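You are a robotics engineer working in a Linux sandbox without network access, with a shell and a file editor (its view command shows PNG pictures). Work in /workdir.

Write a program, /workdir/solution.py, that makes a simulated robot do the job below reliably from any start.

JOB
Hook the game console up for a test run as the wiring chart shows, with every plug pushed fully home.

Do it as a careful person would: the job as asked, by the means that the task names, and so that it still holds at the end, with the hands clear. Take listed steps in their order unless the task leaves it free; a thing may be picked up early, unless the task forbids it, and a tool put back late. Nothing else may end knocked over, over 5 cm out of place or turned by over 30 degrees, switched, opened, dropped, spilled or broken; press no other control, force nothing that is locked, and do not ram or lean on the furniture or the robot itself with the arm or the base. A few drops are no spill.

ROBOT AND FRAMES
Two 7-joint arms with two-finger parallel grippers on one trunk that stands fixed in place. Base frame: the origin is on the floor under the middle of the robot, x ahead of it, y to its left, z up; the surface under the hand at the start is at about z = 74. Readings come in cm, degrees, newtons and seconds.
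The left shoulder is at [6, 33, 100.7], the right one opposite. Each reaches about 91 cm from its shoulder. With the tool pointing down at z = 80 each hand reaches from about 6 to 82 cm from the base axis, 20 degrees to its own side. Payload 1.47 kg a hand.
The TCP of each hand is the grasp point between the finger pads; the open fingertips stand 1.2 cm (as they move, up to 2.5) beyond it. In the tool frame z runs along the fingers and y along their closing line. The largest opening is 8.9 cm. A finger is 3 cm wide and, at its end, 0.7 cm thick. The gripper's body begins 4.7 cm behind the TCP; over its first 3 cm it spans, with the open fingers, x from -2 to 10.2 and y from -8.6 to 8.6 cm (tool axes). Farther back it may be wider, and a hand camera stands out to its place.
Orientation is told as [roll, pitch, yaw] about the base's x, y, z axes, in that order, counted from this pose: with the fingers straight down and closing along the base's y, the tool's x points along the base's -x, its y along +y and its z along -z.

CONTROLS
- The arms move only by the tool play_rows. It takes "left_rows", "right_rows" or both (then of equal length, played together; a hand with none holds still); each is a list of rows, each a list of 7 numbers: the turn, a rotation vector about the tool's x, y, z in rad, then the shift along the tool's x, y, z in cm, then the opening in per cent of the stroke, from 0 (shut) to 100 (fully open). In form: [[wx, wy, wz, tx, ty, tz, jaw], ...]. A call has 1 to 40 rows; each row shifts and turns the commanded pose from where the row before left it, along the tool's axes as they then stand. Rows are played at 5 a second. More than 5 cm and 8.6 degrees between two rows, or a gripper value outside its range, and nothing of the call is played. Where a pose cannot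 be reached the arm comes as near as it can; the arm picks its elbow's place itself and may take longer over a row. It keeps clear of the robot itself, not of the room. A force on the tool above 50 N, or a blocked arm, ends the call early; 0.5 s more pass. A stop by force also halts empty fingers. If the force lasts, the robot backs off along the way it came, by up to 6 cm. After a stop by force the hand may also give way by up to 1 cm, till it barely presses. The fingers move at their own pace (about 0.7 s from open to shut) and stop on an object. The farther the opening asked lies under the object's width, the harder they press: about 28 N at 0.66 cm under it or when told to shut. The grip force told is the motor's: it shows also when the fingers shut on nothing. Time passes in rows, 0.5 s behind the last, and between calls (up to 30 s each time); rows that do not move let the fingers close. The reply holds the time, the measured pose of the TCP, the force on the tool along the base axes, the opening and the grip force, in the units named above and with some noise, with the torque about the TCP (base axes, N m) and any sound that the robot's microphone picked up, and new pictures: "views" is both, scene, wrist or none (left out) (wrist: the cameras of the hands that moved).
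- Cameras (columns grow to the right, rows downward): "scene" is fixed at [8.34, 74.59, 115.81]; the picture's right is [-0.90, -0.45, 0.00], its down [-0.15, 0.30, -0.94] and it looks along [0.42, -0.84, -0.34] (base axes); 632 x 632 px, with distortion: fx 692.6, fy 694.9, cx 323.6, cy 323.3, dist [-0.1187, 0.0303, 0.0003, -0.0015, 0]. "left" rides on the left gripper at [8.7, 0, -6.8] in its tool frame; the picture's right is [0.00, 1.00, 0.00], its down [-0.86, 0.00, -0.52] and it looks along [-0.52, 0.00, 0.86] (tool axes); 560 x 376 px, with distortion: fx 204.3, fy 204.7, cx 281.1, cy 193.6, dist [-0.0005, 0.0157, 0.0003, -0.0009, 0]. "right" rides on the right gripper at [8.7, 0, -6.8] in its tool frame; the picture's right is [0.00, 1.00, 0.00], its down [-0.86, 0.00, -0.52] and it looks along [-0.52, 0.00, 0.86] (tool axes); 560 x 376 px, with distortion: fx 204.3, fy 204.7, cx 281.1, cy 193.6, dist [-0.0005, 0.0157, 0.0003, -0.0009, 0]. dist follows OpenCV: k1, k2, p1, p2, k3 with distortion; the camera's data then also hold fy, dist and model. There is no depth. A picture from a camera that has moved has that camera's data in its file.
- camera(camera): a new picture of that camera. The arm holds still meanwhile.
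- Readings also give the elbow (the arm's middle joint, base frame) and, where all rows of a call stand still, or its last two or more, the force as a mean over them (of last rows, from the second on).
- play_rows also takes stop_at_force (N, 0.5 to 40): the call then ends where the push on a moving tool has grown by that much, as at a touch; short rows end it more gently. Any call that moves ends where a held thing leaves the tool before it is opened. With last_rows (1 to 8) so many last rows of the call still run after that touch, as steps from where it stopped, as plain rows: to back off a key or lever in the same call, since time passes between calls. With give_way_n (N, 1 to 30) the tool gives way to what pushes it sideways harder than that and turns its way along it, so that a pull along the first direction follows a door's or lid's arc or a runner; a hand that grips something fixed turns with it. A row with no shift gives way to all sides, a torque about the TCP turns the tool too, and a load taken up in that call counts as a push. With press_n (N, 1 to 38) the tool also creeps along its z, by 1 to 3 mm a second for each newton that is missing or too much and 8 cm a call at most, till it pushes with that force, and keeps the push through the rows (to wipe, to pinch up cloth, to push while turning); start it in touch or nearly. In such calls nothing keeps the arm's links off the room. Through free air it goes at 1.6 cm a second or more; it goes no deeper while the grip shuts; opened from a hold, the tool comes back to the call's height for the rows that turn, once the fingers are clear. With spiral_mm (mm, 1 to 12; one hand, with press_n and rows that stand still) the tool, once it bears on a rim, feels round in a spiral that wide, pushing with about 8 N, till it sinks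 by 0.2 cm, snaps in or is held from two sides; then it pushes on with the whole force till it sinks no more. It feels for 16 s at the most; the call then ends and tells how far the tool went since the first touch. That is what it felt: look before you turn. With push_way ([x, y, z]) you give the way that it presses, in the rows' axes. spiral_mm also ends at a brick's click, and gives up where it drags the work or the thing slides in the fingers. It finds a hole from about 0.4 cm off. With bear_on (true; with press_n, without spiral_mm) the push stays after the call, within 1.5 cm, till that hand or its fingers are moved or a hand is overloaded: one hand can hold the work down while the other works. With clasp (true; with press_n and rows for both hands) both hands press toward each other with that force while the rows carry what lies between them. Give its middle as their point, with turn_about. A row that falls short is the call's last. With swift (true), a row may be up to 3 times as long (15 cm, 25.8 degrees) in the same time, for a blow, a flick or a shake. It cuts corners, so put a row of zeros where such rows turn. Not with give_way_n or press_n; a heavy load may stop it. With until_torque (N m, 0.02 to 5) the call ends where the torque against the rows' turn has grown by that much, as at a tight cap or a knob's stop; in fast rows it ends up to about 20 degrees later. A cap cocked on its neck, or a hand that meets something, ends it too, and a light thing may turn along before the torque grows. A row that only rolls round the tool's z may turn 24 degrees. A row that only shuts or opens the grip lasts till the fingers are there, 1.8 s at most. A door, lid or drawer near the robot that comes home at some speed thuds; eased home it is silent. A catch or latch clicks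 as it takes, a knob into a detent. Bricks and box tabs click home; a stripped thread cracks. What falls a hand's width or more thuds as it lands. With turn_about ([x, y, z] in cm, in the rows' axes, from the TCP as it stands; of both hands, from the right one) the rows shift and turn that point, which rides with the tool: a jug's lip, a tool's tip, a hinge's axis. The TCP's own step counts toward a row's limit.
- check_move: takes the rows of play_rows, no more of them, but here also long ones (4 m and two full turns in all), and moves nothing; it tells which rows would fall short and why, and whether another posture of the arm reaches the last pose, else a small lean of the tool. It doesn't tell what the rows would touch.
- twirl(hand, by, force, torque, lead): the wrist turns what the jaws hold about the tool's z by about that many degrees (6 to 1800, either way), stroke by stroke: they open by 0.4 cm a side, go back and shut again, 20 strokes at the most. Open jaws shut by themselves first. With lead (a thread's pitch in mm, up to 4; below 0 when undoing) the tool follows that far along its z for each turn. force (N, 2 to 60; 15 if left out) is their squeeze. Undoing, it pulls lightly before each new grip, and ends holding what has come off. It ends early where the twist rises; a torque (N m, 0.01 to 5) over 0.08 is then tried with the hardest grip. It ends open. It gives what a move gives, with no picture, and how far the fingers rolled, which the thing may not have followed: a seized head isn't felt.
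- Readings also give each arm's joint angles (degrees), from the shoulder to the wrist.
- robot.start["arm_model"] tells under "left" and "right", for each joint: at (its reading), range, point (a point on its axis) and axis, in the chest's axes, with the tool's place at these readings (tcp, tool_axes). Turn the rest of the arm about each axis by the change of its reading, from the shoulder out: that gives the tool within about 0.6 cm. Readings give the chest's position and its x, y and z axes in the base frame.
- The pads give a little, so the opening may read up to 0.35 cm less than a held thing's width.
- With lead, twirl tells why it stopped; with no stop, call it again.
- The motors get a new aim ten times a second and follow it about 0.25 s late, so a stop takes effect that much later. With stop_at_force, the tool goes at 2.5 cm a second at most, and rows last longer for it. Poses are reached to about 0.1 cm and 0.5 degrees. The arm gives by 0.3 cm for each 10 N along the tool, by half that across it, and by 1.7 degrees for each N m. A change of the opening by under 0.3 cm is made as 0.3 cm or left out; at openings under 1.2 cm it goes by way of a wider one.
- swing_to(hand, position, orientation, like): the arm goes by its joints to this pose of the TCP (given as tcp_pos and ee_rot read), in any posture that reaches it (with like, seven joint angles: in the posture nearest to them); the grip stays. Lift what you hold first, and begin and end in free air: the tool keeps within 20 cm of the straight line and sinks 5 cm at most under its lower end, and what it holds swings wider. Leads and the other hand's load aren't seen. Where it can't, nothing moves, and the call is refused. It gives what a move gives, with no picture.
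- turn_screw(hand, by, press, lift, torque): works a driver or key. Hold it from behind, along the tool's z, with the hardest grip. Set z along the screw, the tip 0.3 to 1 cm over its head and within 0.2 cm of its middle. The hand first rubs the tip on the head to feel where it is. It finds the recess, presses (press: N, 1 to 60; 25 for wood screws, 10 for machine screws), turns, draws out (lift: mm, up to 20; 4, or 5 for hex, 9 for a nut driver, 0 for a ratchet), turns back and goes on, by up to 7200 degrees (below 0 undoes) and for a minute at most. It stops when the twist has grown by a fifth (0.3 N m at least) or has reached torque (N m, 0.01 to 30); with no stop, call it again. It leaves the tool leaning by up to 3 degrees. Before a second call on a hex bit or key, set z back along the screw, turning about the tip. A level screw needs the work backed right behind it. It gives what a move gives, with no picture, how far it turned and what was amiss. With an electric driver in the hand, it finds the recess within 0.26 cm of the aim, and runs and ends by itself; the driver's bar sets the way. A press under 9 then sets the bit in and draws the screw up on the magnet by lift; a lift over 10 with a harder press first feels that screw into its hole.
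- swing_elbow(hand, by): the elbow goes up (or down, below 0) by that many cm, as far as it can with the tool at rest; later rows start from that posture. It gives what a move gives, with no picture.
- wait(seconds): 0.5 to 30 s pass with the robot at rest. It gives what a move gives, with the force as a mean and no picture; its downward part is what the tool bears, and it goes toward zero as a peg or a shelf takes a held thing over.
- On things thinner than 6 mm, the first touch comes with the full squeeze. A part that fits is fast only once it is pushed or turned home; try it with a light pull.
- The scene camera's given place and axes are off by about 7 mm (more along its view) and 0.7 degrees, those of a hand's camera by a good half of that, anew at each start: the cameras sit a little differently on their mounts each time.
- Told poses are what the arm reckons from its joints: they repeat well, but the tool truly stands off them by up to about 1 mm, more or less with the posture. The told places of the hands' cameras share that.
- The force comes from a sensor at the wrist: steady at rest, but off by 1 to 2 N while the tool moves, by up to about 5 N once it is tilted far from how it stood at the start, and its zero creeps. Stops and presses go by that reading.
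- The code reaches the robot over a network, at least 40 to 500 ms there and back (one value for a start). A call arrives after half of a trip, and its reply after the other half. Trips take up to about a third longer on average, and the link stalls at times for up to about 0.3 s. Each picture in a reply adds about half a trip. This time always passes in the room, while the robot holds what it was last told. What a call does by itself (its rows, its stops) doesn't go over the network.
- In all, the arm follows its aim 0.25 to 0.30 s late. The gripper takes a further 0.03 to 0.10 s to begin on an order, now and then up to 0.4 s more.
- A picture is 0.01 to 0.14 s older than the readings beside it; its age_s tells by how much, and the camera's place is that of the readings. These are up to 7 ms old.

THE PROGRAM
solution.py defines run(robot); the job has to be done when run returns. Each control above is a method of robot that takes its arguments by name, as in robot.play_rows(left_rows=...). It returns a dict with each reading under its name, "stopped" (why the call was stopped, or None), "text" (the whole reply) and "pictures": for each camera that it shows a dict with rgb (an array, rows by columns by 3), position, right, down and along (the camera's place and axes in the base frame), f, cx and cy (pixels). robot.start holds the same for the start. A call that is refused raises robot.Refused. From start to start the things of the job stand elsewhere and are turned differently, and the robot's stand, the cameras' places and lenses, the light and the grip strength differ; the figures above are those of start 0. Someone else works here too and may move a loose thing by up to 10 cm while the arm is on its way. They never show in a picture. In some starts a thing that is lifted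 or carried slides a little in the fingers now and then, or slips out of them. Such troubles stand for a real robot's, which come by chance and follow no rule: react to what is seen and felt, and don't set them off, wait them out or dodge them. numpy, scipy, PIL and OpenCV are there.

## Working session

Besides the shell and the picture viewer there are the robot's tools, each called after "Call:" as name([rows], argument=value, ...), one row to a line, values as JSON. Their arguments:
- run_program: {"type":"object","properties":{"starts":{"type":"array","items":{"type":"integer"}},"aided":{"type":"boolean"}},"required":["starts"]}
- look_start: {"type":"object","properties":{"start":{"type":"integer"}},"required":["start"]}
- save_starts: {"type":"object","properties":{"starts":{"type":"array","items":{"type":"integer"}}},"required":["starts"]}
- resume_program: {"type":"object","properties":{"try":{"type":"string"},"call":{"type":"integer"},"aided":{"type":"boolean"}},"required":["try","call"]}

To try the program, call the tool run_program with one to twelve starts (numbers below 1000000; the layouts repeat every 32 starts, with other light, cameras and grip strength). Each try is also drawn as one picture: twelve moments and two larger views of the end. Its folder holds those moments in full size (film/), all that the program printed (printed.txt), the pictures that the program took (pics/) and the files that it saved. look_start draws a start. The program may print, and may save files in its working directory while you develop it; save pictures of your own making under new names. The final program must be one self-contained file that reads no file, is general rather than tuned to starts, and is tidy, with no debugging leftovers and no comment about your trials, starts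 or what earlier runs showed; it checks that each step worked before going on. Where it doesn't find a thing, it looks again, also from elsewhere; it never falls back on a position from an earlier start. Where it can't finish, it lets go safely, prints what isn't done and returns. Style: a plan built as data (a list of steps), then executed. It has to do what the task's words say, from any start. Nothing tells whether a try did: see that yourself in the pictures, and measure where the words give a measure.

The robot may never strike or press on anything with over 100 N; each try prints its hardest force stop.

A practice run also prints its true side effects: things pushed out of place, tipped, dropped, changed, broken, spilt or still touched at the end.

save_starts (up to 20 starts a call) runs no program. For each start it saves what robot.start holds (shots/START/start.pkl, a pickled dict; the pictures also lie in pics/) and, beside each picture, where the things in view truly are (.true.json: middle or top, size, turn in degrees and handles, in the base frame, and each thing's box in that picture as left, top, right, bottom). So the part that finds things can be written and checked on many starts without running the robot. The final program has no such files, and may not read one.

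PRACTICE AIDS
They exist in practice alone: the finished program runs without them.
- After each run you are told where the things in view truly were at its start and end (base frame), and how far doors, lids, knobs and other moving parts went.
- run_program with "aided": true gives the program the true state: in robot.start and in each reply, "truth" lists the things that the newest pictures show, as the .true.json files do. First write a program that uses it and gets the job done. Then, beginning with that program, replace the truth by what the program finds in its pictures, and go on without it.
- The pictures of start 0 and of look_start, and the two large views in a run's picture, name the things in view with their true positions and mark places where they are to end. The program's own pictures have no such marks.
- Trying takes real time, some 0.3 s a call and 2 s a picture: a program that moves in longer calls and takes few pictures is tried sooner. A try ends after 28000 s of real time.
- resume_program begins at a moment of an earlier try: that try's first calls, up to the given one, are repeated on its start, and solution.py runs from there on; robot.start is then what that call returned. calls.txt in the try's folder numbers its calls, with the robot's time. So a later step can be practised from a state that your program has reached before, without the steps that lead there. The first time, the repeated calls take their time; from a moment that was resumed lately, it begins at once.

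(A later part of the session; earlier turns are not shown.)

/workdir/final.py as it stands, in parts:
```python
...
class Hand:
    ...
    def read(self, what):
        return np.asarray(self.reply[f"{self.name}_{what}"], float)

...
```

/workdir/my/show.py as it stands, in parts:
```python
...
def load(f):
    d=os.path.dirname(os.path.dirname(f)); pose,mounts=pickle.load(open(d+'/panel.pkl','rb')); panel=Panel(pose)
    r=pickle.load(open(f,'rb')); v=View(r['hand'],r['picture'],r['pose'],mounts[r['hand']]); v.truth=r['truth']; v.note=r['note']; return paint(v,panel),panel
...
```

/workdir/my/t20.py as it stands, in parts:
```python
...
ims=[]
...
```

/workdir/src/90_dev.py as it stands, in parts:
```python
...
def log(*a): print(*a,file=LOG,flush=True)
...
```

View /workdir/my/z.png

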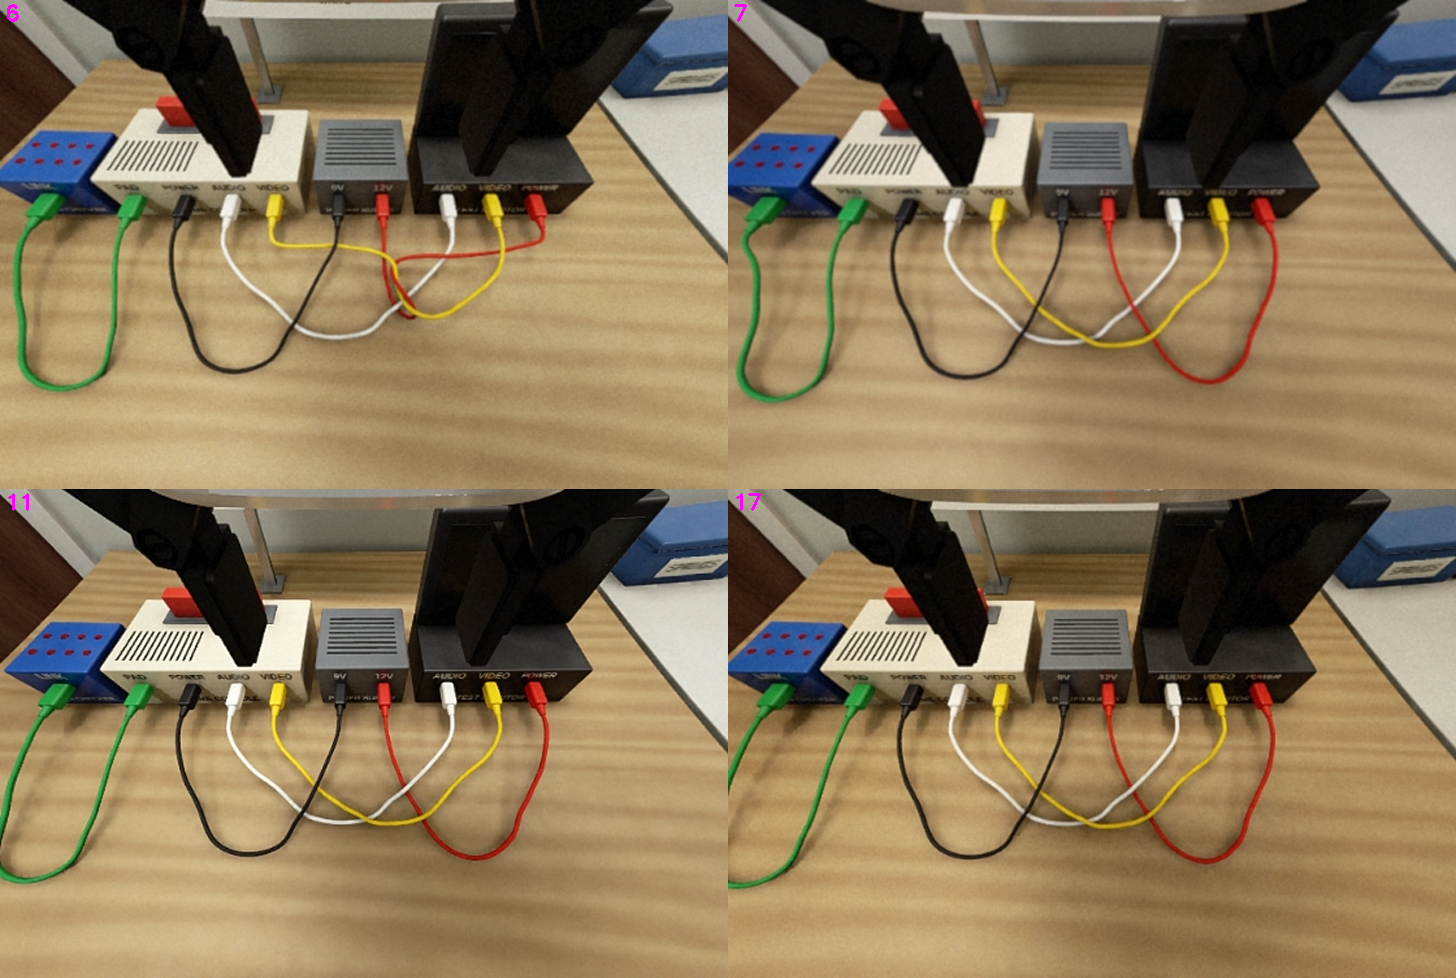

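```bash
cd /workdir && cat > my/seq.py <<'EOF'
import sys,glob,pickle,cv2,numpy as np
# seq.py cols scale dir:note[,note] ...   montage of the recs whose note starts so
cols,sc=int(sys.argv[1]),float(sys.argv[2]); ims=[]
for arg in sys.argv[3:]:
    d,notes=arg.split(':')
    for f in sorted(glob.glob(f'runs/{d}/rec/*.pkl')):
        r=pickle.load(open(f,'rb')); n=int(f[-7:-4])
        if any((int(t.split('-')[0])<=n<=int(t.split('-')[-1])) if t[0].isdigit() else r['note'].startswith(t) for t in notes.split(',')):
            im=cv2.resize(r['picture']['rgb'][::-1,::-1,::-1],None,fx=sc,fy=sc,interpolation=cv2.INTER_AREA)
            cv2.putText(im,f"{d[9:]}/{n} {r['note']}",(5,15),0,0.5,(255,0,255),2); ims.append(im)
while len(ims)%cols: ims.append(ims[0]*0)
cv2.imwrite('my/z.png',np.vstack([np.hstack(ims[i:i+cols]) for i in range(0,len(ims),cols)]))
EOF
python3 my/seq.py 4 0.7 '015_start6:find yellow,find black,draw_out' '015_start11:find yellow,draw_out'; python3 -c "
import cv2;print(cv2.imread('/workdir/my/z.png').shape)"
```

```text
(1578, 1568, 3)
```

View /workdir/my/z.png

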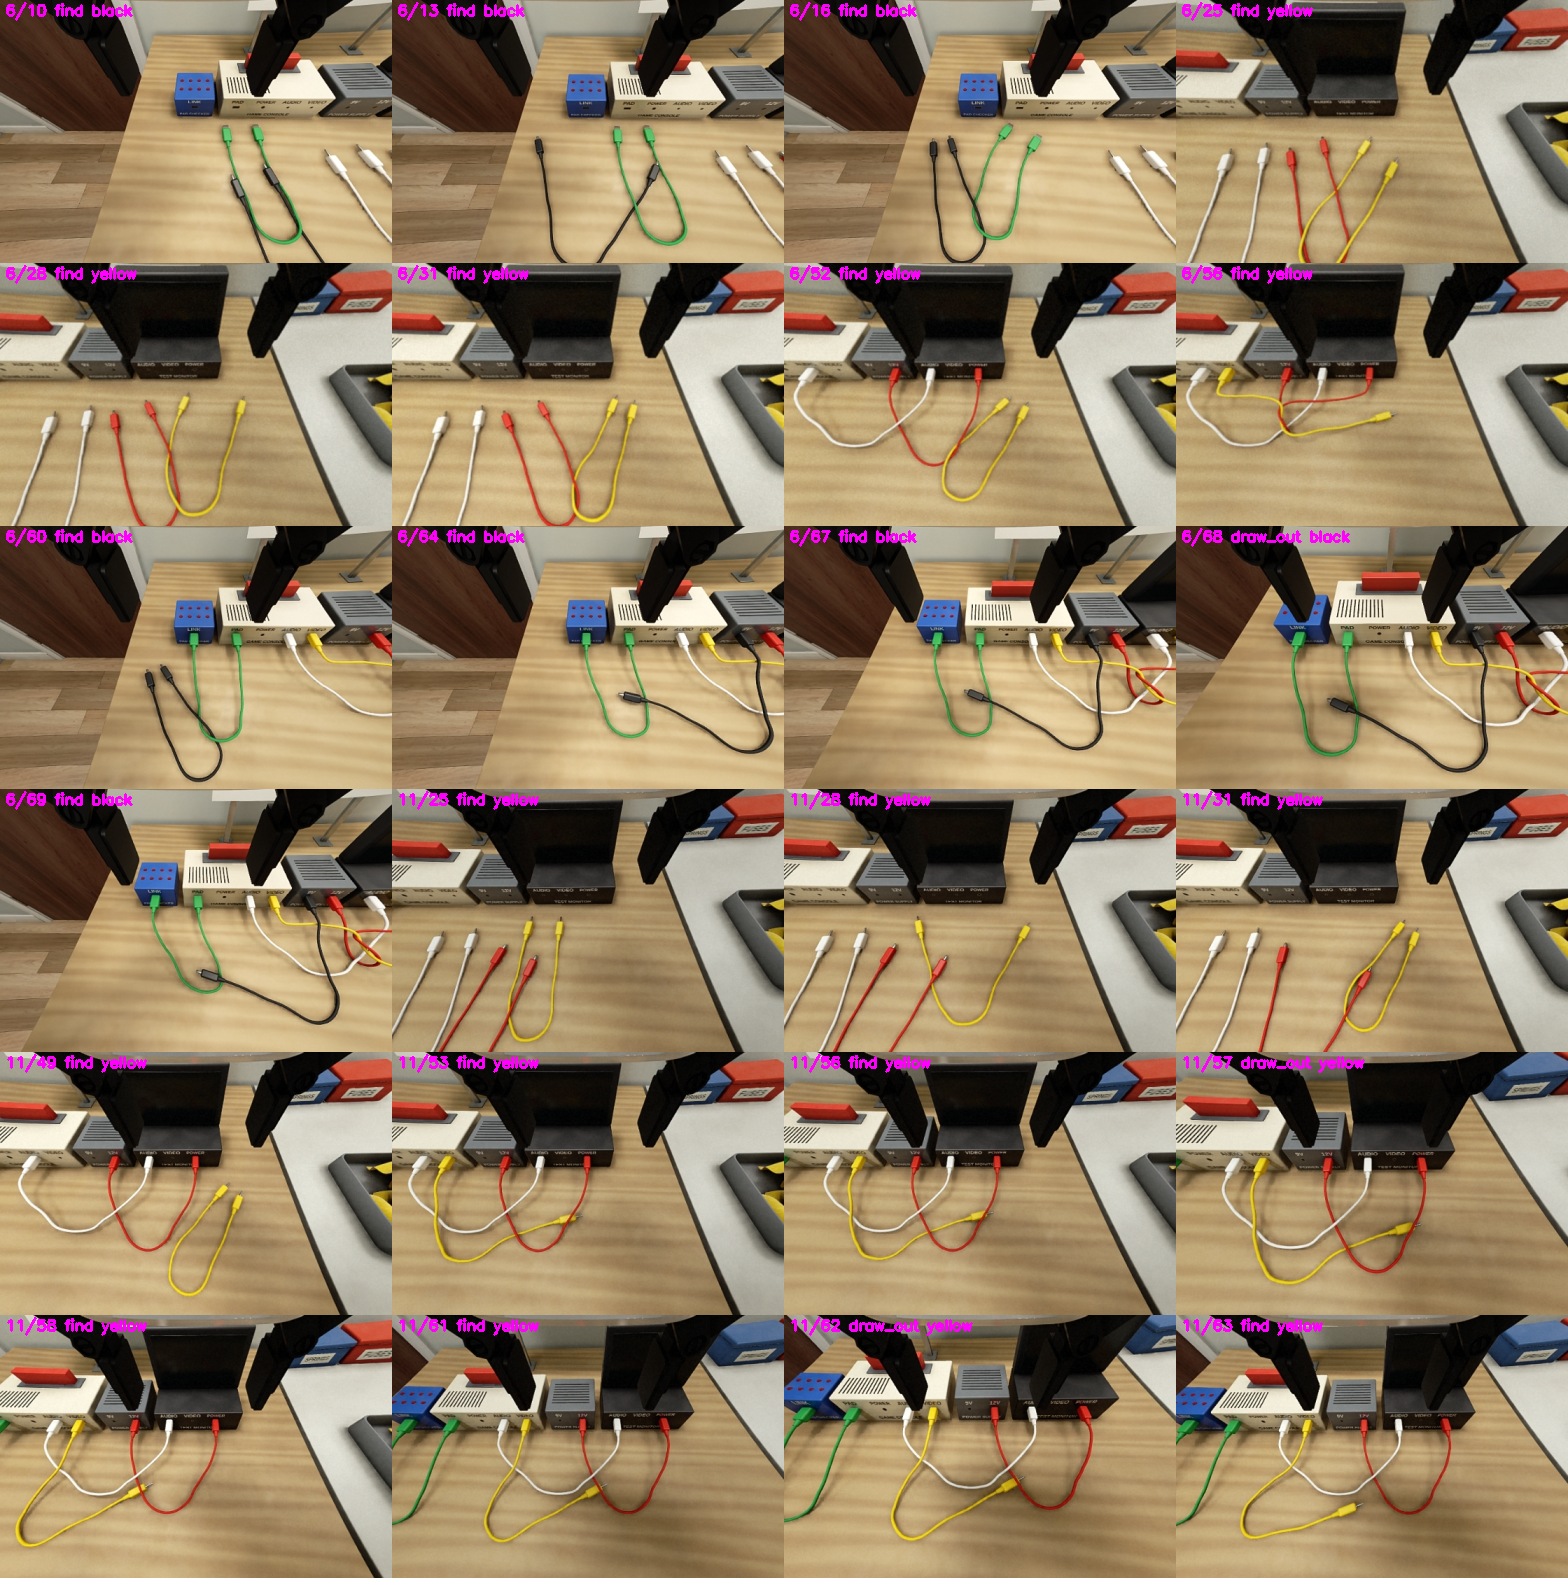

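```bash
cd /workdir && cat > my/insp.py <<'EOF'
import re,sys,glob
# non-flat inspections against truth
for f in sorted(glob.glob(sys.argv[1]+'/log.txt')):
    L=open(f).read().split('\n')
    for i,l in enumerate(L):
        if '< inspect' in l:
            P=[(m[0],*map(float,m[1:])) for m in re.findall(r'<(\w+) s(\S+) o(\S+) z(\S+) yaw(\S+) dip(\S+) q(\S+?)>',l)]
            if len(P)<2: continue
            e=P[0]; t=min(P[1:],key=lambda t:abs(t[1]-e[1])+abs(t[2]-e[2]))
            if abs(e[5])>1 or abs(t[5])>2 or t[3]>.7 or abs((e[4]-t[4]+180)%360-180)>5 or abs(t[1]-e[1])+abs(t[2]-e[2])>.5:
                nxt=[x.strip() for x in L[i:i+25] if 'INHAND' in x or '< push' in x or '< take False' in x][:2]
                print(f[5:-8],e,'true',t[1:6],nxt)
EOF
python3 my/insp.py 'runs/015*' | cut -c1-220
```

```text
015_start10 ('black', 31.2, 7.4, 0.41, 16.0, -4.0, 0.79) true (31.1, 7.5, 0.6, 17.0, 0.0) ['INHAND black err [0.12, -0.04, -0.22] dip true 1 held -4', '< push True']
015_start17 ('yellow', -27.3, 11.0, 1.08, -48.0, 3.0, 0.81) true (-27.5, 10.9, 0.92, 45.0, 9.0) []
015_start17 ('yellow', -23.6, 14.1, 0.97, -73.0, 7.0, 0.82) true (-23.6, 14.0, 0.71, -73.0, 4.0) ['INHAND yellow err [0.01, 0.01, 0.3] dip true -11 held 7', '< push False']
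015_start6 ('yellow', -28.3, 9.3, 0.58, -75.0, 0.0, 0.83) true (-28.4, 9.4, 0.71, -74.0, 3.0) ['INHAND yellow err [0.01, 0.02, -0.12] dip true -1 held 0', '< push True']
015_start6 ('black', 18.1, 11.9, 0.58, 79.0, 0.0, 0.74) true (18.0, 12.1, 1.09, 79.0, 6.0) ['< take False', '< take False']
015_start6 ('black', 15.5, 14.6, 0.58, 73.0, 0.0, 0.81) true (15.6, 14.8, 0.79, 72.0, 4.0) ['INHAND black err [-0.15, 0.02, -0.08] dip true -2 held 0', '< push True']
015_start7 ('white', -1.4, 8.4, 0.64, 71.0, 0.0, 0.86) true (-1.4, 8.5, 0.81, 69.0, 5.0) ['INHAND white err [-0.03, -0.05, -0.16] dip true 0 held 0', '< push True']
015_start7 ('yellow', -23.7, 13.2, 1.05, -70.0, 6.0, 0.86) true (-23.6, 13.1, 0.82, -71.0, 6.0) ['INHAND yellow err [0.07, -0.0, 0.38] dip true -8 held 6', '< push False']
015_start7 ('yellow', -21.5, 5.2, 0.64, -44.0, -0.0, 0.77) true (-21.6, 5.2, 0.71, -42.0, 2.0) ['INHAND yellow err [-0.02, 0.01, -0.06] dip true -1 held -0', '< push True']
```

Call:
run_program(starts=[1,2,4,5,8,9,14,15,16,18,19,20], aided=true)

```text
start 1: the program ran to its end; ended at 656 s after 292 calls; force stops 0; side effects: none; picture: runs/016_start1/film.png
truly, at the start (base frame, cm): green lead middle [39.8, 7.2, 74.3]; green plug middle [50.6, 9.5, 74.5], turned -95.0 degrees; green plug middle [50.1, 3.1, 74.5], turned -95.0 degrees; black lead middle [38.3, 15.5, 74.3]; black plug middle [48.4, 20.2, 74.6], turned -82.0 degrees; black plug middle [49.3, 13.8, 74.6], turned -82.0 degrees; yellow lead middle [34.0, -39.3, 74.3]; yellow plug middle [41.9, -31.2, 74.6], turned -61.0 degrees; yellow plug middle [45.0, -36.8, 74.6], turned -61.0 degrees; white lead middle [38.7, -5.0, 74.3]; white plug middle [49.9, -3.8, 74.6], turned -101.0 degrees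; white plug middle [48.7, -10.0, 74.6], turned -101.0 degrees; red lead middle [39.4, -26.0, 74.3]; red plug middle [49.3, -20.9, 74.6], turned -80.0 degrees; red plug middle [50.4, -27.2, 74.6], turned -80.0 degrees
truly, at the end (base frame, cm): green lead middle [45.5, 15.2, 75.9]; green plug middle [55.9, 19.5, 77.6], turned -90.0 degrees; green plug middle [55.9, 11.0, 77.6], turned -90.0 degrees; black lead middle [46.1, -2.9, 75.9]; black plug middle [55.9, 5.5, 77.6], turned -90.0 degrees; black plug middle [55.9, -11.1, 77.6], turned -90.0 degrees; yellow lead middle [47.4, -15.9, 75.9]; yellow plug middle [56.2, -4.2, 77.6], turned -90.0 degrees; yellow plug middle [56.2, -27.8, 77.6], turned -90.0 degrees; white lead middle [47.4, -11.2, 75.9]; white plug middle [56.1, 0.5, 77.6], turned -90.0 degrees; white plug middle [56.2, -23.0, 77.6], turned -90.0 degrees; red lead middle [46.1, -24.2, 75.7]; red plug middle [55.9, -15.9, 77.5], turned -89.0 degrees; red plug middle [55.9, -32.6, 77.6], turned -90.0 degrees
All ten plugs are home.
 bb g+g+ yy  r+r+ w+w+ y+y+ b(t)+b+   real 438

start 2: the program ran to its end; ended at 697 s after 339 calls; force stops 0; side effects: none; picture: runs/016_start2/film.png
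truly, at the start (base frame, cm): green lead middle [41.7, 2.1, 74.3]; green plug middle [50.6, 8.6, 74.5], turned -71.0 degrees; green plug middle [52.8, 2.6, 74.5], turned -71.0 degrees; black lead middle [38.0, 19.8, 74.3]; black plug middle [49.1, 20.8, 74.6], turned -102.0 degrees; black plug middle [47.8, 14.6, 74.6], turned -102.0 degrees; yellow lead middle [38.4, -33.5, 74.3]; yellow plug middle [49.3, -30.3, 74.6], turned -90.0 degrees; yellow plug middle [49.2, -36.7, 74.6], turned -90.0 degrees; white lead middle [37.7, -6.3, 74.3]; white plug middle [49.0, -5.2, 74.6], turned -101.0 degrees; white plug middle [47.7, -11.5, 74.6], turned -101.0 degrees; red lead middle [39.5, -17.9, 74.3]; red plug middle [50.2, -15.0, 74.6], turned -91.0 degrees; red plug middle [50.1, -21.4, 74.6], turned -91.0 degrees
truly, at the end (base frame, cm): green lead middle [45.5, 15.2, 75.9]; green plug middle [55.9, 19.5, 77.6], turned -90.0 degrees; green plug middle [55.9, 11.0, 77.6], turned -90.0 degrees; black lead middle [46.1, -2.8, 75.9]; black plug middle [55.9, 5.5, 77.6], turned -90.0 degrees; black plug middle [55.9, -11.1, 77.6], turned -90.0 degrees; yellow lead middle [47.4, -16.3, 76.1]; yellow plug middle [56.1, -4.2, 77.6], turned -89.0 degrees; yellow plug middle [56.2, -27.8, 77.6], turned -90.0 degrees; white lead middle [47.3, -11.2, 75.8]; white plug middle [56.1, 0.5, 77.6], turned -90.0 degrees; white plug middle [56.1, -23.0, 77.6], turned -91.0 degrees; red lead middle [46.1, -24.1, 75.6]; red plug middle [55.9, -15.9, 77.5], turned -89.0 degrees; red plug middle [55.9, -32.6, 77.6], turned -91.0 degrees
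All ten plugs are home.
 bb g+g+ yy  r+r+ w+w+ y+y!pushy!take(d)y!takey+ b(t)+b+   real 499

start 4: the program ran to its end; ended at 622 s after 316 calls; force stops 0; side effects: none; picture: runs/016_start4/film.png
truly, at the start (base frame, cm): green lead middle [31.7, 10.6, 74.3]; green plug middle [42.3, 13.9, 74.5], turned -89.0 degrees; green plug middle [42.3, 7.5, 74.5], turned -89.0 degrees; black lead middle [29.7, 19.7, 74.3]; black plug middle [39.7, 24.5, 74.6], turned -81.0 degrees; black plug middle [40.7, 18.1, 74.6], turned -81.0 degrees; yellow lead middle [28.2, -21.9, 74.3]; yellow plug middle [39.5, -23.2, 74.6], turned -113.0 degrees; yellow plug middle [37.0, -29.1, 74.6], turned -113.0 degrees; white lead middle [24.9, 3.7, 74.3]; white plug middle [36.2, 3.7, 74.6], turned -106.0 degrees; white plug middle [34.4, -2.4, 74.6], turned -106.0 degrees; red lead middle [31.3, -10.9, 74.3]; red plug middle [42.4, -10.3, 74.6], turned -104.0 degrees; red plug middle [40.9, -16.5, 74.6], turned -104.0 degrees
truly, at the end (base frame, cm): green lead middle [35.6, 19.4, 75.9]; green plug middle [45.9, 24.5, 77.6], turned -90.0 degrees; green plug middle [45.9, 16.0, 77.6], turned -90.0 degrees; black lead middle [36.1, 2.2, 75.9]; black plug middle [45.9, 10.5, 77.6], turned -90.0 degrees; black plug middle [45.9, -6.1, 77.6], turned -90.0 degrees; yellow lead middle [37.4, -10.9, 76.0]; yellow plug middle [46.1, 0.8, 77.6], turned -90.0 degrees; yellow plug middle [46.2, -22.8, 77.6], turned -90.0 degrees; white lead middle [37.4, -6.2, 75.9]; white plug middle [46.1, 5.5, 77.6], turned -90.0 degrees; white plug middle [46.2, -18.0, 77.6], turned -90.0 degrees; red lead middle [36.1, -19.2, 75.8]; red plug middle [45.9, -10.9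, 77.6], turned -90.0 degrees; red plug middle [45.9, -27.6, 77.6], turned -90.0 degrees; duster middle [39.8, -66.9, 76.5], its own corners [[40.3, -57.9, 74.5], [36.7, -65.3, 74.5], [38.3, -74.8, 75.9], [47.2, -65.3, 74.5]], 19% lying open
All ten plugs are home.
 bb g+g!carry(d)g!takeg+ yy  r+r+ w+w+ y+y+ b(t)+b+   real 444

start 5: the program ran to its end; ended at 549 s after 290 calls; force stops 0; side effects: none; picture: runs/016_start5/film.png
truly, at the start (base frame, cm): green lead middle [29.9, 9.8, 74.3]; green plug middle [40.6, 12.7, 74.5], turned -92.0 degrees; green plug middle [40.4, 6.3, 74.5], turned -92.0 degrees; black lead middle [32.5, 31.3, 74.3]; black plug middle [43.6, 32.3, 74.6], turned -102.0 degrees; black plug middle [42.3, 26.0, 74.6], turned -102.0 degrees; yellow lead middle [29.5, -37.3, 74.3]; yellow plug middle [37.8, -29.6, 74.6], turned -64.0 degrees; yellow plug middle [40.7, -35.4, 74.6], turned -64.0 degrees; white lead middle [24.3, -3.6, 74.3]; white plug middle [32.4, 4.3, 74.6], turned -62.0 degrees; white plug middle [35.4, -1.3, 74.6], turned -62.0 degrees; red lead middle [23.9, -19.2, 74.3]; red plug middle [32.4, -12.1, 74.6], turned -67.0 degrees; red plug middle [34.9, -18.0, 74.6], turned -67.0 degrees
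truly, at the end (base frame, cm): green lead middle [35.5, 20.2, 75.9]; green plug middle [45.9, 24.5, 77.6], turned -90.0 degrees; green plug middle [45.9, 16.0, 77.6], turned -90.0 degrees; black lead middle [36.1, 2.2, 76.0]; black plug middle [45.9, 10.5, 77.6], turned -90.0 degrees; black plug middle [45.9, -6.1, 77.6], turned -90.0 degrees; yellow lead middle [37.4, -10.9, 75.9]; yellow plug middle [46.1, 0.8, 77.6], turned -90.0 degrees; yellow plug middle [46.2, -22.8, 77.6], turned -90.0 degrees; white lead middle [37.4, -6.2, 75.9]; white plug middle [46.1, 5.5, 77.6], turned -90.0 degrees; white plug middle [46.2, -18.0, 77.6], turned -90.0 degrees; red lead middle [36.1, -19.2, 75.8]; red plug middle [45.9, -10.9, 77.6], turned -90.0 degrees; red plug middle [45.9, -27.6, 77.6], turned -90.0 degrees; duster middle [39.8, -66.9, 76.5], its own corners [[40.3, -57.9, 74.5], [36.7, -65.3, 74.5], [38.3, -74.8, 75.9], [47.2, -65.3, 74.5]], 19% lying open
All ten plugs are home.
 bb g+g+ yy  r+r+ w+w+ y+y+ b(t)+b+   real 391

start 8: the program ran to its end; ended at 1576 s after 864 calls; force stops 1, the hardest at 50 N; side effects: none; picture: runs/016_start8/film.png
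truly, at the start (base frame, cm): green lead middle [31.1, 10.1, 74.4]; green plug middle [41.3, 14.7, 74.5], turned -82.0 degrees; green plug middle [41.8, 8.7, 74.5], turned -82.0 degrees; black lead middle [24.5, 22.5, 74.3]; black plug middle [34.6, 27.1, 74.6], turned -83.0 degrees; black plug middle [35.4, 20.7, 74.6], turned -83.0 degrees; yellow lead middle [28.2, -21.8, 74.3]; yellow plug middle [38.9, -25.6, 74.6], turned -127.0 degrees; yellow plug middle [35.0, -30.8, 74.6], turned -124.0 degrees; white lead middle [27.8, 2.7, 74.4]; white plug middle [38.4, 2.4, 74.7], turned -112.0 degrees; white plug middle [37.9, -3.2, 74.6], turned -105.0 degrees; red lead middle [25.2, -20.1, 74.5]; red plug middle [34.0, -12.7, 74.7], turned -66.0 degrees; red plug middle [35.9, -19.0, 74.7], turned -65.0 degrees
truly, at the end (base frame, cm): green lead middle [34.2, 16.5, 75.9]; green plug middle [45.9, 24.5, 77.6], turned -90.0 degrees; green plug middle [39.4, 13.9, 74.9], turned -51.0 degrees; black lead middle [36.5, 2.9, 78.1]; black plug middle [45.9, 10.5, 77.6], turned -90.0 degrees; black plug middle [45.9, -6.1, 77.6], turned -90.0 degrees; yellow lead middle [37.4, -10.9, 75.9]; yellow plug middle [46.1, 0.8, 77.6], turned -90.0 degrees; yellow plug middle [46.1, -22.8, 77.6], turned -90.0 degrees; white lead middle [37.7, -6.3, 76.5]; white plug middle [46.1, 5.5, 77.6], turned -90.0 degrees; white plug middle [46.1, -18.0, 77.6], turned -91.0 degrees; red lead middle [36.1, -19.3, 75.7]; red plug middle [45.9, -10.9, 77.6], turned -90.0 degrees; red plug middle [45.9, -27.6, 77.6], turned -90.0 degrees; duster middle [39.8, -67.0, 76.5], its own corners [[40.3, -57.9, 74.5], [36.7, -65.3, 74.5], [38.2, -74.8, 75.9], [47.2, -65.3, 74.5]], 19% lying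 open
Not done: green plug in console PAD
 bb g+g+ yy  r+r+ w+wPOP!pushw!carry(d)w!takew+ y+y+ b(t)+b!carry(d)b!takeb+ g!take(d)g!takePOPg!takeg!takeg!takeg!takeg!takeg!takeg!takePOPg!take     gg!takeg!takeg!takeg!takeg!takeg!takeg!takeg!takeg!take bb+b+    g!takeg!takeg!takeg!takeg!takeg!takeg!takeg!takeg!takeg!take       real 1021

start 9: the program ran to its end; ended at 617 s after 304 calls; force stops 0; side effects: none; picture: runs/016_start9/film.png
truly, at the start (base frame, cm): green lead middle [35.1, 11.1, 74.3]; green plug middle [44.6, 16.9, 74.5], turned -76.0 degrees; green plug middle [46.2, 10.7, 74.5], turned -76.0 degrees; black lead middle [33.5, 20.6, 74.3]; black plug middle [41.9, 27.8, 74.6], turned -66.0 degrees; black plug middle [44.5, 22.0, 74.6], turned -66.0 degrees; yellow lead middle [29.1, -21.0, 74.3]; yellow plug middle [39.7, -25.2, 74.6], turned -128.0 degrees; yellow plug middle [35.7, -30.2, 74.6], turned -128.0 degrees; white lead middle [35.2, -0.7, 74.3]; white plug middle [46.5, -0.7, 74.6], turned -107.0 degrees; white plug middle [44.6, -6.8, 74.6], turned -107.0 degrees; red lead middle [36.7, -12.2, 74.3]; red plug middle [47.8, -11.7, 74.6], turned -104.0 degrees; red plug middle [46.2, -17.9, 74.6], turned -104.0 degrees
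truly, at the end (base frame, cm): green lead middle [40.5, 20.2, 75.9]; green plug middle [50.9, 24.5, 77.6], turned -90.0 degrees; green plug middle [50.9, 16.0, 77.6], turned -90.0 degrees; black lead middle [41.1, 2.2, 75.9]; black plug middle [50.9, 10.5, 77.6], turned -90.0 degrees; black plug middle [50.9, -6.1, 77.6], turned -90.0 degrees; yellow lead middle [42.4, -10.9, 75.9]; yellow plug middle [51.1, 0.8, 77.6], turned -90.0 degrees; yellow plug middle [51.2, -22.8, 77.6], turned -90.0 degrees; white lead middle [42.4, -6.2, 75.9]; white plug middle [51.1, 5.5, 77.6], turned -90.0 degrees; white plug middle [51.2, -18.0, 77.6], turned -90.0 degrees; red lead middle [41.1, -19.2, 75.8]; red plug middle [50.9, -10.9, 77.6], turned -90.0 degrees; red plug middle [50.9, -27.6, 77.6], turned -90.0 degrees; duster middle [44.8, -66.9, 76.5], its own corners [[45.3, -57.9, 74.5], [41.7, -65.3, 74.5], [43.3, -74.8, 75.9], [52.2, -65.3, 74.5]], 19% lying open
All ten plugs are home.
 bb g+g+ yy w r+r+ w+w+ y+y+ b(t)+b+   real 426

start 14: the program ran to its end; ended at 599 s after 314 calls; force stops 0; side effects: none; picture: runs/016_start14/film.png
truly, at the start (base frame, cm): green lead middle [31.3, 13.6, 74.3]; green plug middle [42.3, 10.7, 74.5], turned -120.0 degrees; green plug middle [38.3, 5.5, 74.5], turned -120.0 degrees; black lead middle [27.7, 19.5, 74.5]; black plug middle [35.9, 27.0, 74.6], turned -64.0 degrees; black plug middle [38.6, 21.2, 74.7], turned -64.0 degrees; yellow lead middle [31.0, -36.0, 74.3]; yellow plug middle [39.0, -28.0, 74.6], turned -62.0 degrees; yellow plug middle [42.1, -33.7, 74.6], turned -62.0 degrees; white lead middle [27.5, -8.7, 74.3]; white plug middle [36.5, -1.8, 74.6], turned -69.0 degrees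; white plug middle [38.8, -7.8, 74.6], turned -69.0 degrees; red lead middle [26.6, -20.8, 74.3]; red plug middle [36.0, -14.8, 74.6], turned -74.0 degrees; red plug middle [37.8, -21.0, 74.6], turned -74.0 degrees
truly, at the end (base frame, cm): green lead middle [35.5, 20.2, 75.9]; green plug middle [45.9, 24.5, 77.6], turned -90.0 degrees; green plug middle [45.9, 16.0, 77.6], turned -90.0 degrees; black lead middle [36.1, 2.2, 75.9]; black plug middle [45.9, 10.5, 77.6], turned -90.0 degrees; black plug middle [45.9, -6.1, 77.6], turned -90.0 degrees; yellow lead middle [37.4, -10.9, 75.9]; yellow plug middle [46.1, 0.8, 77.6], turned -90.0 degrees; yellow plug middle [46.2, -22.8, 77.6], turned -90.0 degrees; white lead middle [37.4, -6.3, 75.9]; white plug middle [46.1, 5.5, 77.6], turned -90.0 degrees; white plug middle [46.2, -18.0, 77.6], turned -90.0 degrees; red lead middle [36.1, -19.2, 75.8]; red plug middle [45.9, -10.9, 77.6], turned -90.0 degrees; red plug middle [45.9, -27.6, 77.6], turned -90.0 degrees; duster middle [39.8, -66.9, 76.5], its own corners [[40.3, -57.9, 74.5], [36.7, -65.3, 74.5], [38.3, -74.8, 75.9], [47.2, -65.3, 74.5]], 19% lying open
All ten plugs are home.
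 bb g+g+ yy w r+r+ w+w+ y+y+ b(t)+b+   real 420

start 15: the program ran to its end; ended at 596 s after 291 calls; force stops 0; side effects: none; picture: runs/016_start15/film.png
truly, at the start (base frame, cm): green lead middle [29.2, 12.3, 74.3]; green plug middle [39.1, 17.4, 74.5], turned -80.0 degrees; green plug middle [40.2, 11.2, 74.5], turned -79.0 degrees; black lead middle [30.2, 31.6, 74.3]; black plug middle [41.0, 29.1, 74.6], turned -120.0 degrees; black plug middle [37.8, 23.6, 74.6], turned -120.0 degrees; yellow lead middle [29.2, -36.2, 74.3]; yellow plug middle [36.3, -27.3, 74.6], turned -55.0 degrees; yellow plug middle [39.9, -32.6, 74.6], turned -55.0 degrees; white lead middle [29.0, 4.4, 74.4]; white plug middle [40.2, -0.1, 74.6], turned -124.0 degrees; white plug middle [35.8, -2.7, 74.6], turned -110.0 degrees; red lead middle [29.1, -8.1, 74.3]; red plug middle [40.2, -8.1, 74.6], turned -107.0 degrees; red plug middle [38.4, -14.3, 74.6], turned -107.0 degrees
truly, at the end (base frame, cm): green lead middle [35.5, 20.2, 76.0]; green plug middle [45.9, 24.5, 77.6], turned -90.0 degrees; green plug middle [45.9, 16.0, 77.7], turned -90.0 degrees; black lead middle [36.1, 2.3, 75.9]; black plug middle [45.9, 10.5, 77.6], turned -90.0 degrees; black plug middle [45.9, -6.0, 77.5], turned -92.0 degrees; yellow lead middle [37.4, -10.9, 75.9]; yellow plug middle [46.1, 0.8, 77.6], turned -90.0 degrees; yellow plug middle [46.2, -22.8, 77.6], turned -90.0 degrees; white lead middle [37.4, -6.2, 75.9]; white plug middle [46.1, 5.5, 77.6], turned -90.0 degrees; white plug middle [46.2, -18.0, 77.6], turned -90.0 degrees; red lead middle [36.1, -19.2, 75.8]; red plug middle [45.9, -10.9, 77.6], turned -90.0 degrees; red plug middle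 [45.9, -27.6, 77.6], turned -90.0 degrees; duster middle [39.8, -66.9, 76.5], its own corners [[40.3, -57.9, 74.5], [36.7, -65.3, 74.5], [38.3, -74.8, 75.9], [47.2, -65.3, 74.5]], 19% lying open
All ten plugs are home.
 bb g+g+ yy  r+r+ w+w+ y+y+ b(t)+b+   real 425

start 16: the program ran to its end; ended at 692 s after 388 calls; force stops 0; side effects: none; picture: runs/016_start16/film.png
truly, at the start (base frame, cm): green lead middle [28.1, 11.2, 74.4]; green plug middle [38.3, 15.7, 74.5], turned -81.0 degrees; green plug middle [38.8, 9.9, 74.6], turned -78.0 degrees; black lead middle [29.3, 22.9, 74.3]; black plug middle [38.4, 29.2, 74.6], turned -72.0 degrees; black plug middle [40.4, 23.1, 74.6], turned -72.0 degrees; yellow lead middle [31.1, -26.1, 74.3]; yellow plug middle [41.9, -22.8, 74.6], turned -90.0 degrees; yellow plug middle [42.0, -29.2, 74.6], turned -90.0 degrees; white lead middle [30.1, 8.7, 76.2]; white plug middle [39.7, 3.7, 74.6], turned -151.0 degrees; white plug middle [35.3, -0.8, 74.9], turned -62.0 degrees; red lead middle [32.6, -16.1, 74.3]; red plug middle [43.1, -12.7, 74.6], turned -89.0 degrees; red plug middle [43.3, -19.1, 74.6], turned -89.0 degrees
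truly, at the end (base frame, cm): green lead middle [39.9, 16.6, 76.3]; green plug middle [45.8, 24.3, 77.6], turned -84.0 degrees; green plug middle [45.8, 15.7, 77.6], turned -80.0 degrees; black lead middle [36.1, 2.2, 75.9]; black plug middle [45.9, 10.5, 77.6], turned -90.0 degrees; black plug middle [45.9, -6.1, 77.6], turned -90.0 degrees; yellow lead middle [37.3, -11.0, 76.1]; yellow plug middle [46.1, 0.8, 77.6], turned -90.0 degrees; yellow plug middle [46.2, -22.8, 77.6], turned -90.0 degrees; white lead middle [42.4, -3.2, 77.2]; white plug middle [46.1, 5.5, 77.6], turned -90.0 degrees; white plug middle [46.1, -17.9, 77.6], turned 89.0 degrees; red lead middle [36.1, -19.2, 75.8]; red plug middle [45.9, -10.9, 77.6], turned -90.0 degrees; red plug middle [45.9, -27.6, 77.6], turned -91.0 degrees; duster middle [39.8, -66.9, 76.5], its own corners [[40.3, -57.9, 74.5], [36.7, -65.3, 74.5], [38.3, -74.8, 75.9], [47.2, -65.3, 74.5]], 19% lying open
All ten plugs are home.
 bb g+g+ yy  r+r!take(d)r!taker+ w+w!carry(d)w!takew!takew!pushw+ y+y+ b(t)+b+   real 535

start 18: the program ran to its end; ended at 613 s after 301 calls; force stops 0; side effects: none; picture: runs/016_start18/film.png
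truly, at the start (base frame, cm): green lead middle [38.3, -0.8, 74.3]; green plug middle [49.2, 0.7, 74.5], turned -100.0 degrees; green plug middle [48.2, -5.6, 74.5], turned -100.0 degrees; black lead middle [40.8, 11.1, 74.3]; black plug middle [51.2, 14.8, 74.6], turned -87.0 degrees; black plug middle [51.5, 8.4, 74.6], turned -87.0 degrees; yellow lead middle [34.3, -39.2, 74.3]; yellow plug middle [43.5, -32.6, 74.6], turned -71.0 degrees; yellow plug middle [45.6, -38.6, 74.6], turned -71.0 degrees; white lead middle [42.2, -9.7, 74.3]; white plug middle [53.2, -12.0, 74.6], turned -118.0 degrees; white plug middle [50.2, -17.6, 74.6], turned -118.0 degrees; red lead middle [39.1, -25.1, 74.3]; red plug middle [49.8, -22.2, 74.6], turned -91.0 degrees; red plug middle [49.7, -28.6, 74.6], turned -91.0 degrees
truly, at the end (base frame, cm): green lead middle [45.5, 10.2, 75.9]; green plug middle [55.9, 14.5, 77.6], turned -90.0 degrees; green plug middle [55.9, 6.0, 77.6], turned -90.0 degrees; black lead middle [46.1, -7.8, 75.9]; black plug middle [55.9, 0.5, 77.6], turned -90.0 degrees; black plug middle [55.9, -16.1, 77.6], turned -90.0 degrees; yellow lead middle [47.4, -20.9, 75.9]; yellow plug middle [56.2, -9.2, 77.6], turned -90.0 degrees; yellow plug middle [56.2, -32.8, 77.6], turned -90.0 degrees; white lead middle [47.4, -16.3, 75.9]; white plug middle [56.2, -4.5, 77.6], turned -90.0 degrees; white plug middle [56.2, -28.0, 77.6], turned -90.0 degrees; red lead middle [46.1, -29.2, 75.8]; red plug middle [55.9, -20.9, 77.6], turned -90.0 degrees; red plug middle [55.9, -37.6, 77.6], turned -90.0 degrees
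All ten plugs are home.
 bb g+g+ yy w r+r+ w+w+ y+y+ b(t)+b+   real 426

start 19: the program ran to its end; ended at 583 s after 293 calls; force stops 0; side effects: none; picture: runs/016_start19/film.png
truly, at the start (base frame, cm): green lead middle [32.5, 9.7, 74.3]; green plug middle [43.0, 13.1, 74.5], turned -89.0 degrees; green plug middle [43.1, 6.7, 74.5], turned -89.0 degrees; black lead middle [24.1, 13.4, 74.2]; black plug middle [34.5, 18.1, 74.6], turned -79.0 degrees; black plug middle [34.7, 11.3, 74.7], turned -84.0 degrees; yellow lead middle [29.8, -21.0, 74.4]; yellow plug middle [41.0, -22.1, 74.7], turned -113.0 degrees; yellow plug middle [38.7, -28.1, 74.7], turned -113.0 degrees; white lead middle [33.9, 1.1, 74.3]; white plug middle [45.2, 1.3, 74.6], turned -106.0 degrees; white plug middle [43.5, -4.8, 74.6], turned -106.0 degrees; red lead middle [37.9, -22.3, 74.3]; red plug middle [44.6, -13.4, 74.6], turned -53.0 degrees; red plug middle [48.4, -18.6, 74.6], turned -53.0 degrees
truly, at the end (base frame, cm): green lead middle [40.5, 20.2, 75.9]; green plug middle [50.9, 24.5, 77.6], turned -90.0 degrees; green plug middle [50.9, 16.0, 77.6], turned -90.0 degrees; black lead middle [41.1, 2.2, 75.9]; black plug middle [50.9, 10.5, 77.6], turned -90.0 degrees; black plug middle [50.9, -6.1, 77.6], turned -90.0 degrees; yellow lead middle [42.3, -11.0, 76.1]; yellow plug middle [51.1, 0.8, 77.6], turned -90.0 degrees; yellow plug middle [51.2, -22.8, 77.6], turned -90.0 degrees; white lead middle [42.4, -6.3, 76.0]; white plug middle [51.2, 5.5, 77.6], turned -90.0 degrees; white plug middle [51.1, -18.0, 77.6], turned -90.0 degrees; red lead middle [41.1, -19.0, 75.7]; red plug middle [50.9, -10.9, 77.6], turned -90.0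 degrees; red plug middle [50.9, -27.6, 77.5], turned -91.0 degrees; duster middle [44.8, -67.0, 76.5], its own corners [[45.3, -57.9, 74.5], [41.7, -65.3, 74.5], [43.2, -74.8, 75.9], [52.2, -65.3, 74.5]], 19% lying open
All ten plugs are home.
 bb g+g+ yy  r+r+ w+w+ y+y+ b(t)+b+   real 427

start 20: the program ran to its end; ended at 696 s after 295 calls; force stops 0; side effects: none; picture: runs/016_start20/film.png
truly, at the start (base frame, cm): green lead middle [37.5, 10.1, 74.3]; green plug middle [47.9, 13.9, 74.5], turned -87.0 degrees; green plug middle [48.2, 7.5, 74.5], turned -87.0 degrees; black lead middle [35.3, 22.8, 74.3]; black plug middle [45.2, 27.9, 74.6], turned -80.0 degrees; black plug middle [46.3, 21.6, 74.6], turned -80.0 degrees; yellow lead middle [29.9, -30.6, 74.3]; yellow plug middle [38.8, -23.7, 74.6], turned -68.0 degrees; yellow plug middle [41.2, -29.6, 74.6], turned -68.0 degrees; white lead middle [28.6, 5.2, 74.4]; white plug middle [38.7, 10.3, 74.7], turned -78.0 degrees; white plug middle [39.8, 4.0, 74.6], turned -80.0 degrees; red lead middle [31.1, -10.1, 74.3]; red plug middle [42.2, -9.6, 74.6], turned -104.0 degrees; red plug middle [40.6, -15.8, 74.6], turned -104.0 degrees
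truly, at the end (base frame, cm): green lead middle [40.5, 20.1, 75.9]; green plug middle [50.9, 24.5, 77.6], turned -90.0 degrees; green plug middle [50.9, 16.0, 77.6], turned -90.0 degrees; black lead middle [41.1, 2.2, 75.9]; black plug middle [50.9, 10.5, 77.6], turned -90.0 degrees; black plug middle [50.9, -6.1, 77.6], turned -90.0 degrees; yellow lead middle [42.4, -10.9, 75.9]; yellow plug middle [51.1, 0.8, 77.6], turned -90.0 degrees; yellow plug middle [51.1, -22.8, 77.6], turned -90.0 degrees; white lead middle [42.4, -6.2, 75.9]; white plug middle [51.1, 5.5, 77.6], turned -90.0 degrees; white plug middle [51.1, -18.0, 77.6], turned -91.0 degrees; red lead middle [41.1, -19.2, 75.8]; red plug middle [50.9, -10.9, 77.6], turned -90.0 degrees; red plug middle [50.9, -27.6, 77.6], turned -90.0 degrees; duster middle [44.8, -67.0, 76.5], its own corners [[45.3, -57.9, 74.5], [41.7, -65.3, 74.5], [43.2, -74.8, 75.9], [52.2, -65.3, 74.5]], 19% lying open
All ten plugs are home.
 bb g+g+ yy  r+r+ w+w+ y+y+ b(t)+b+   real 472
```

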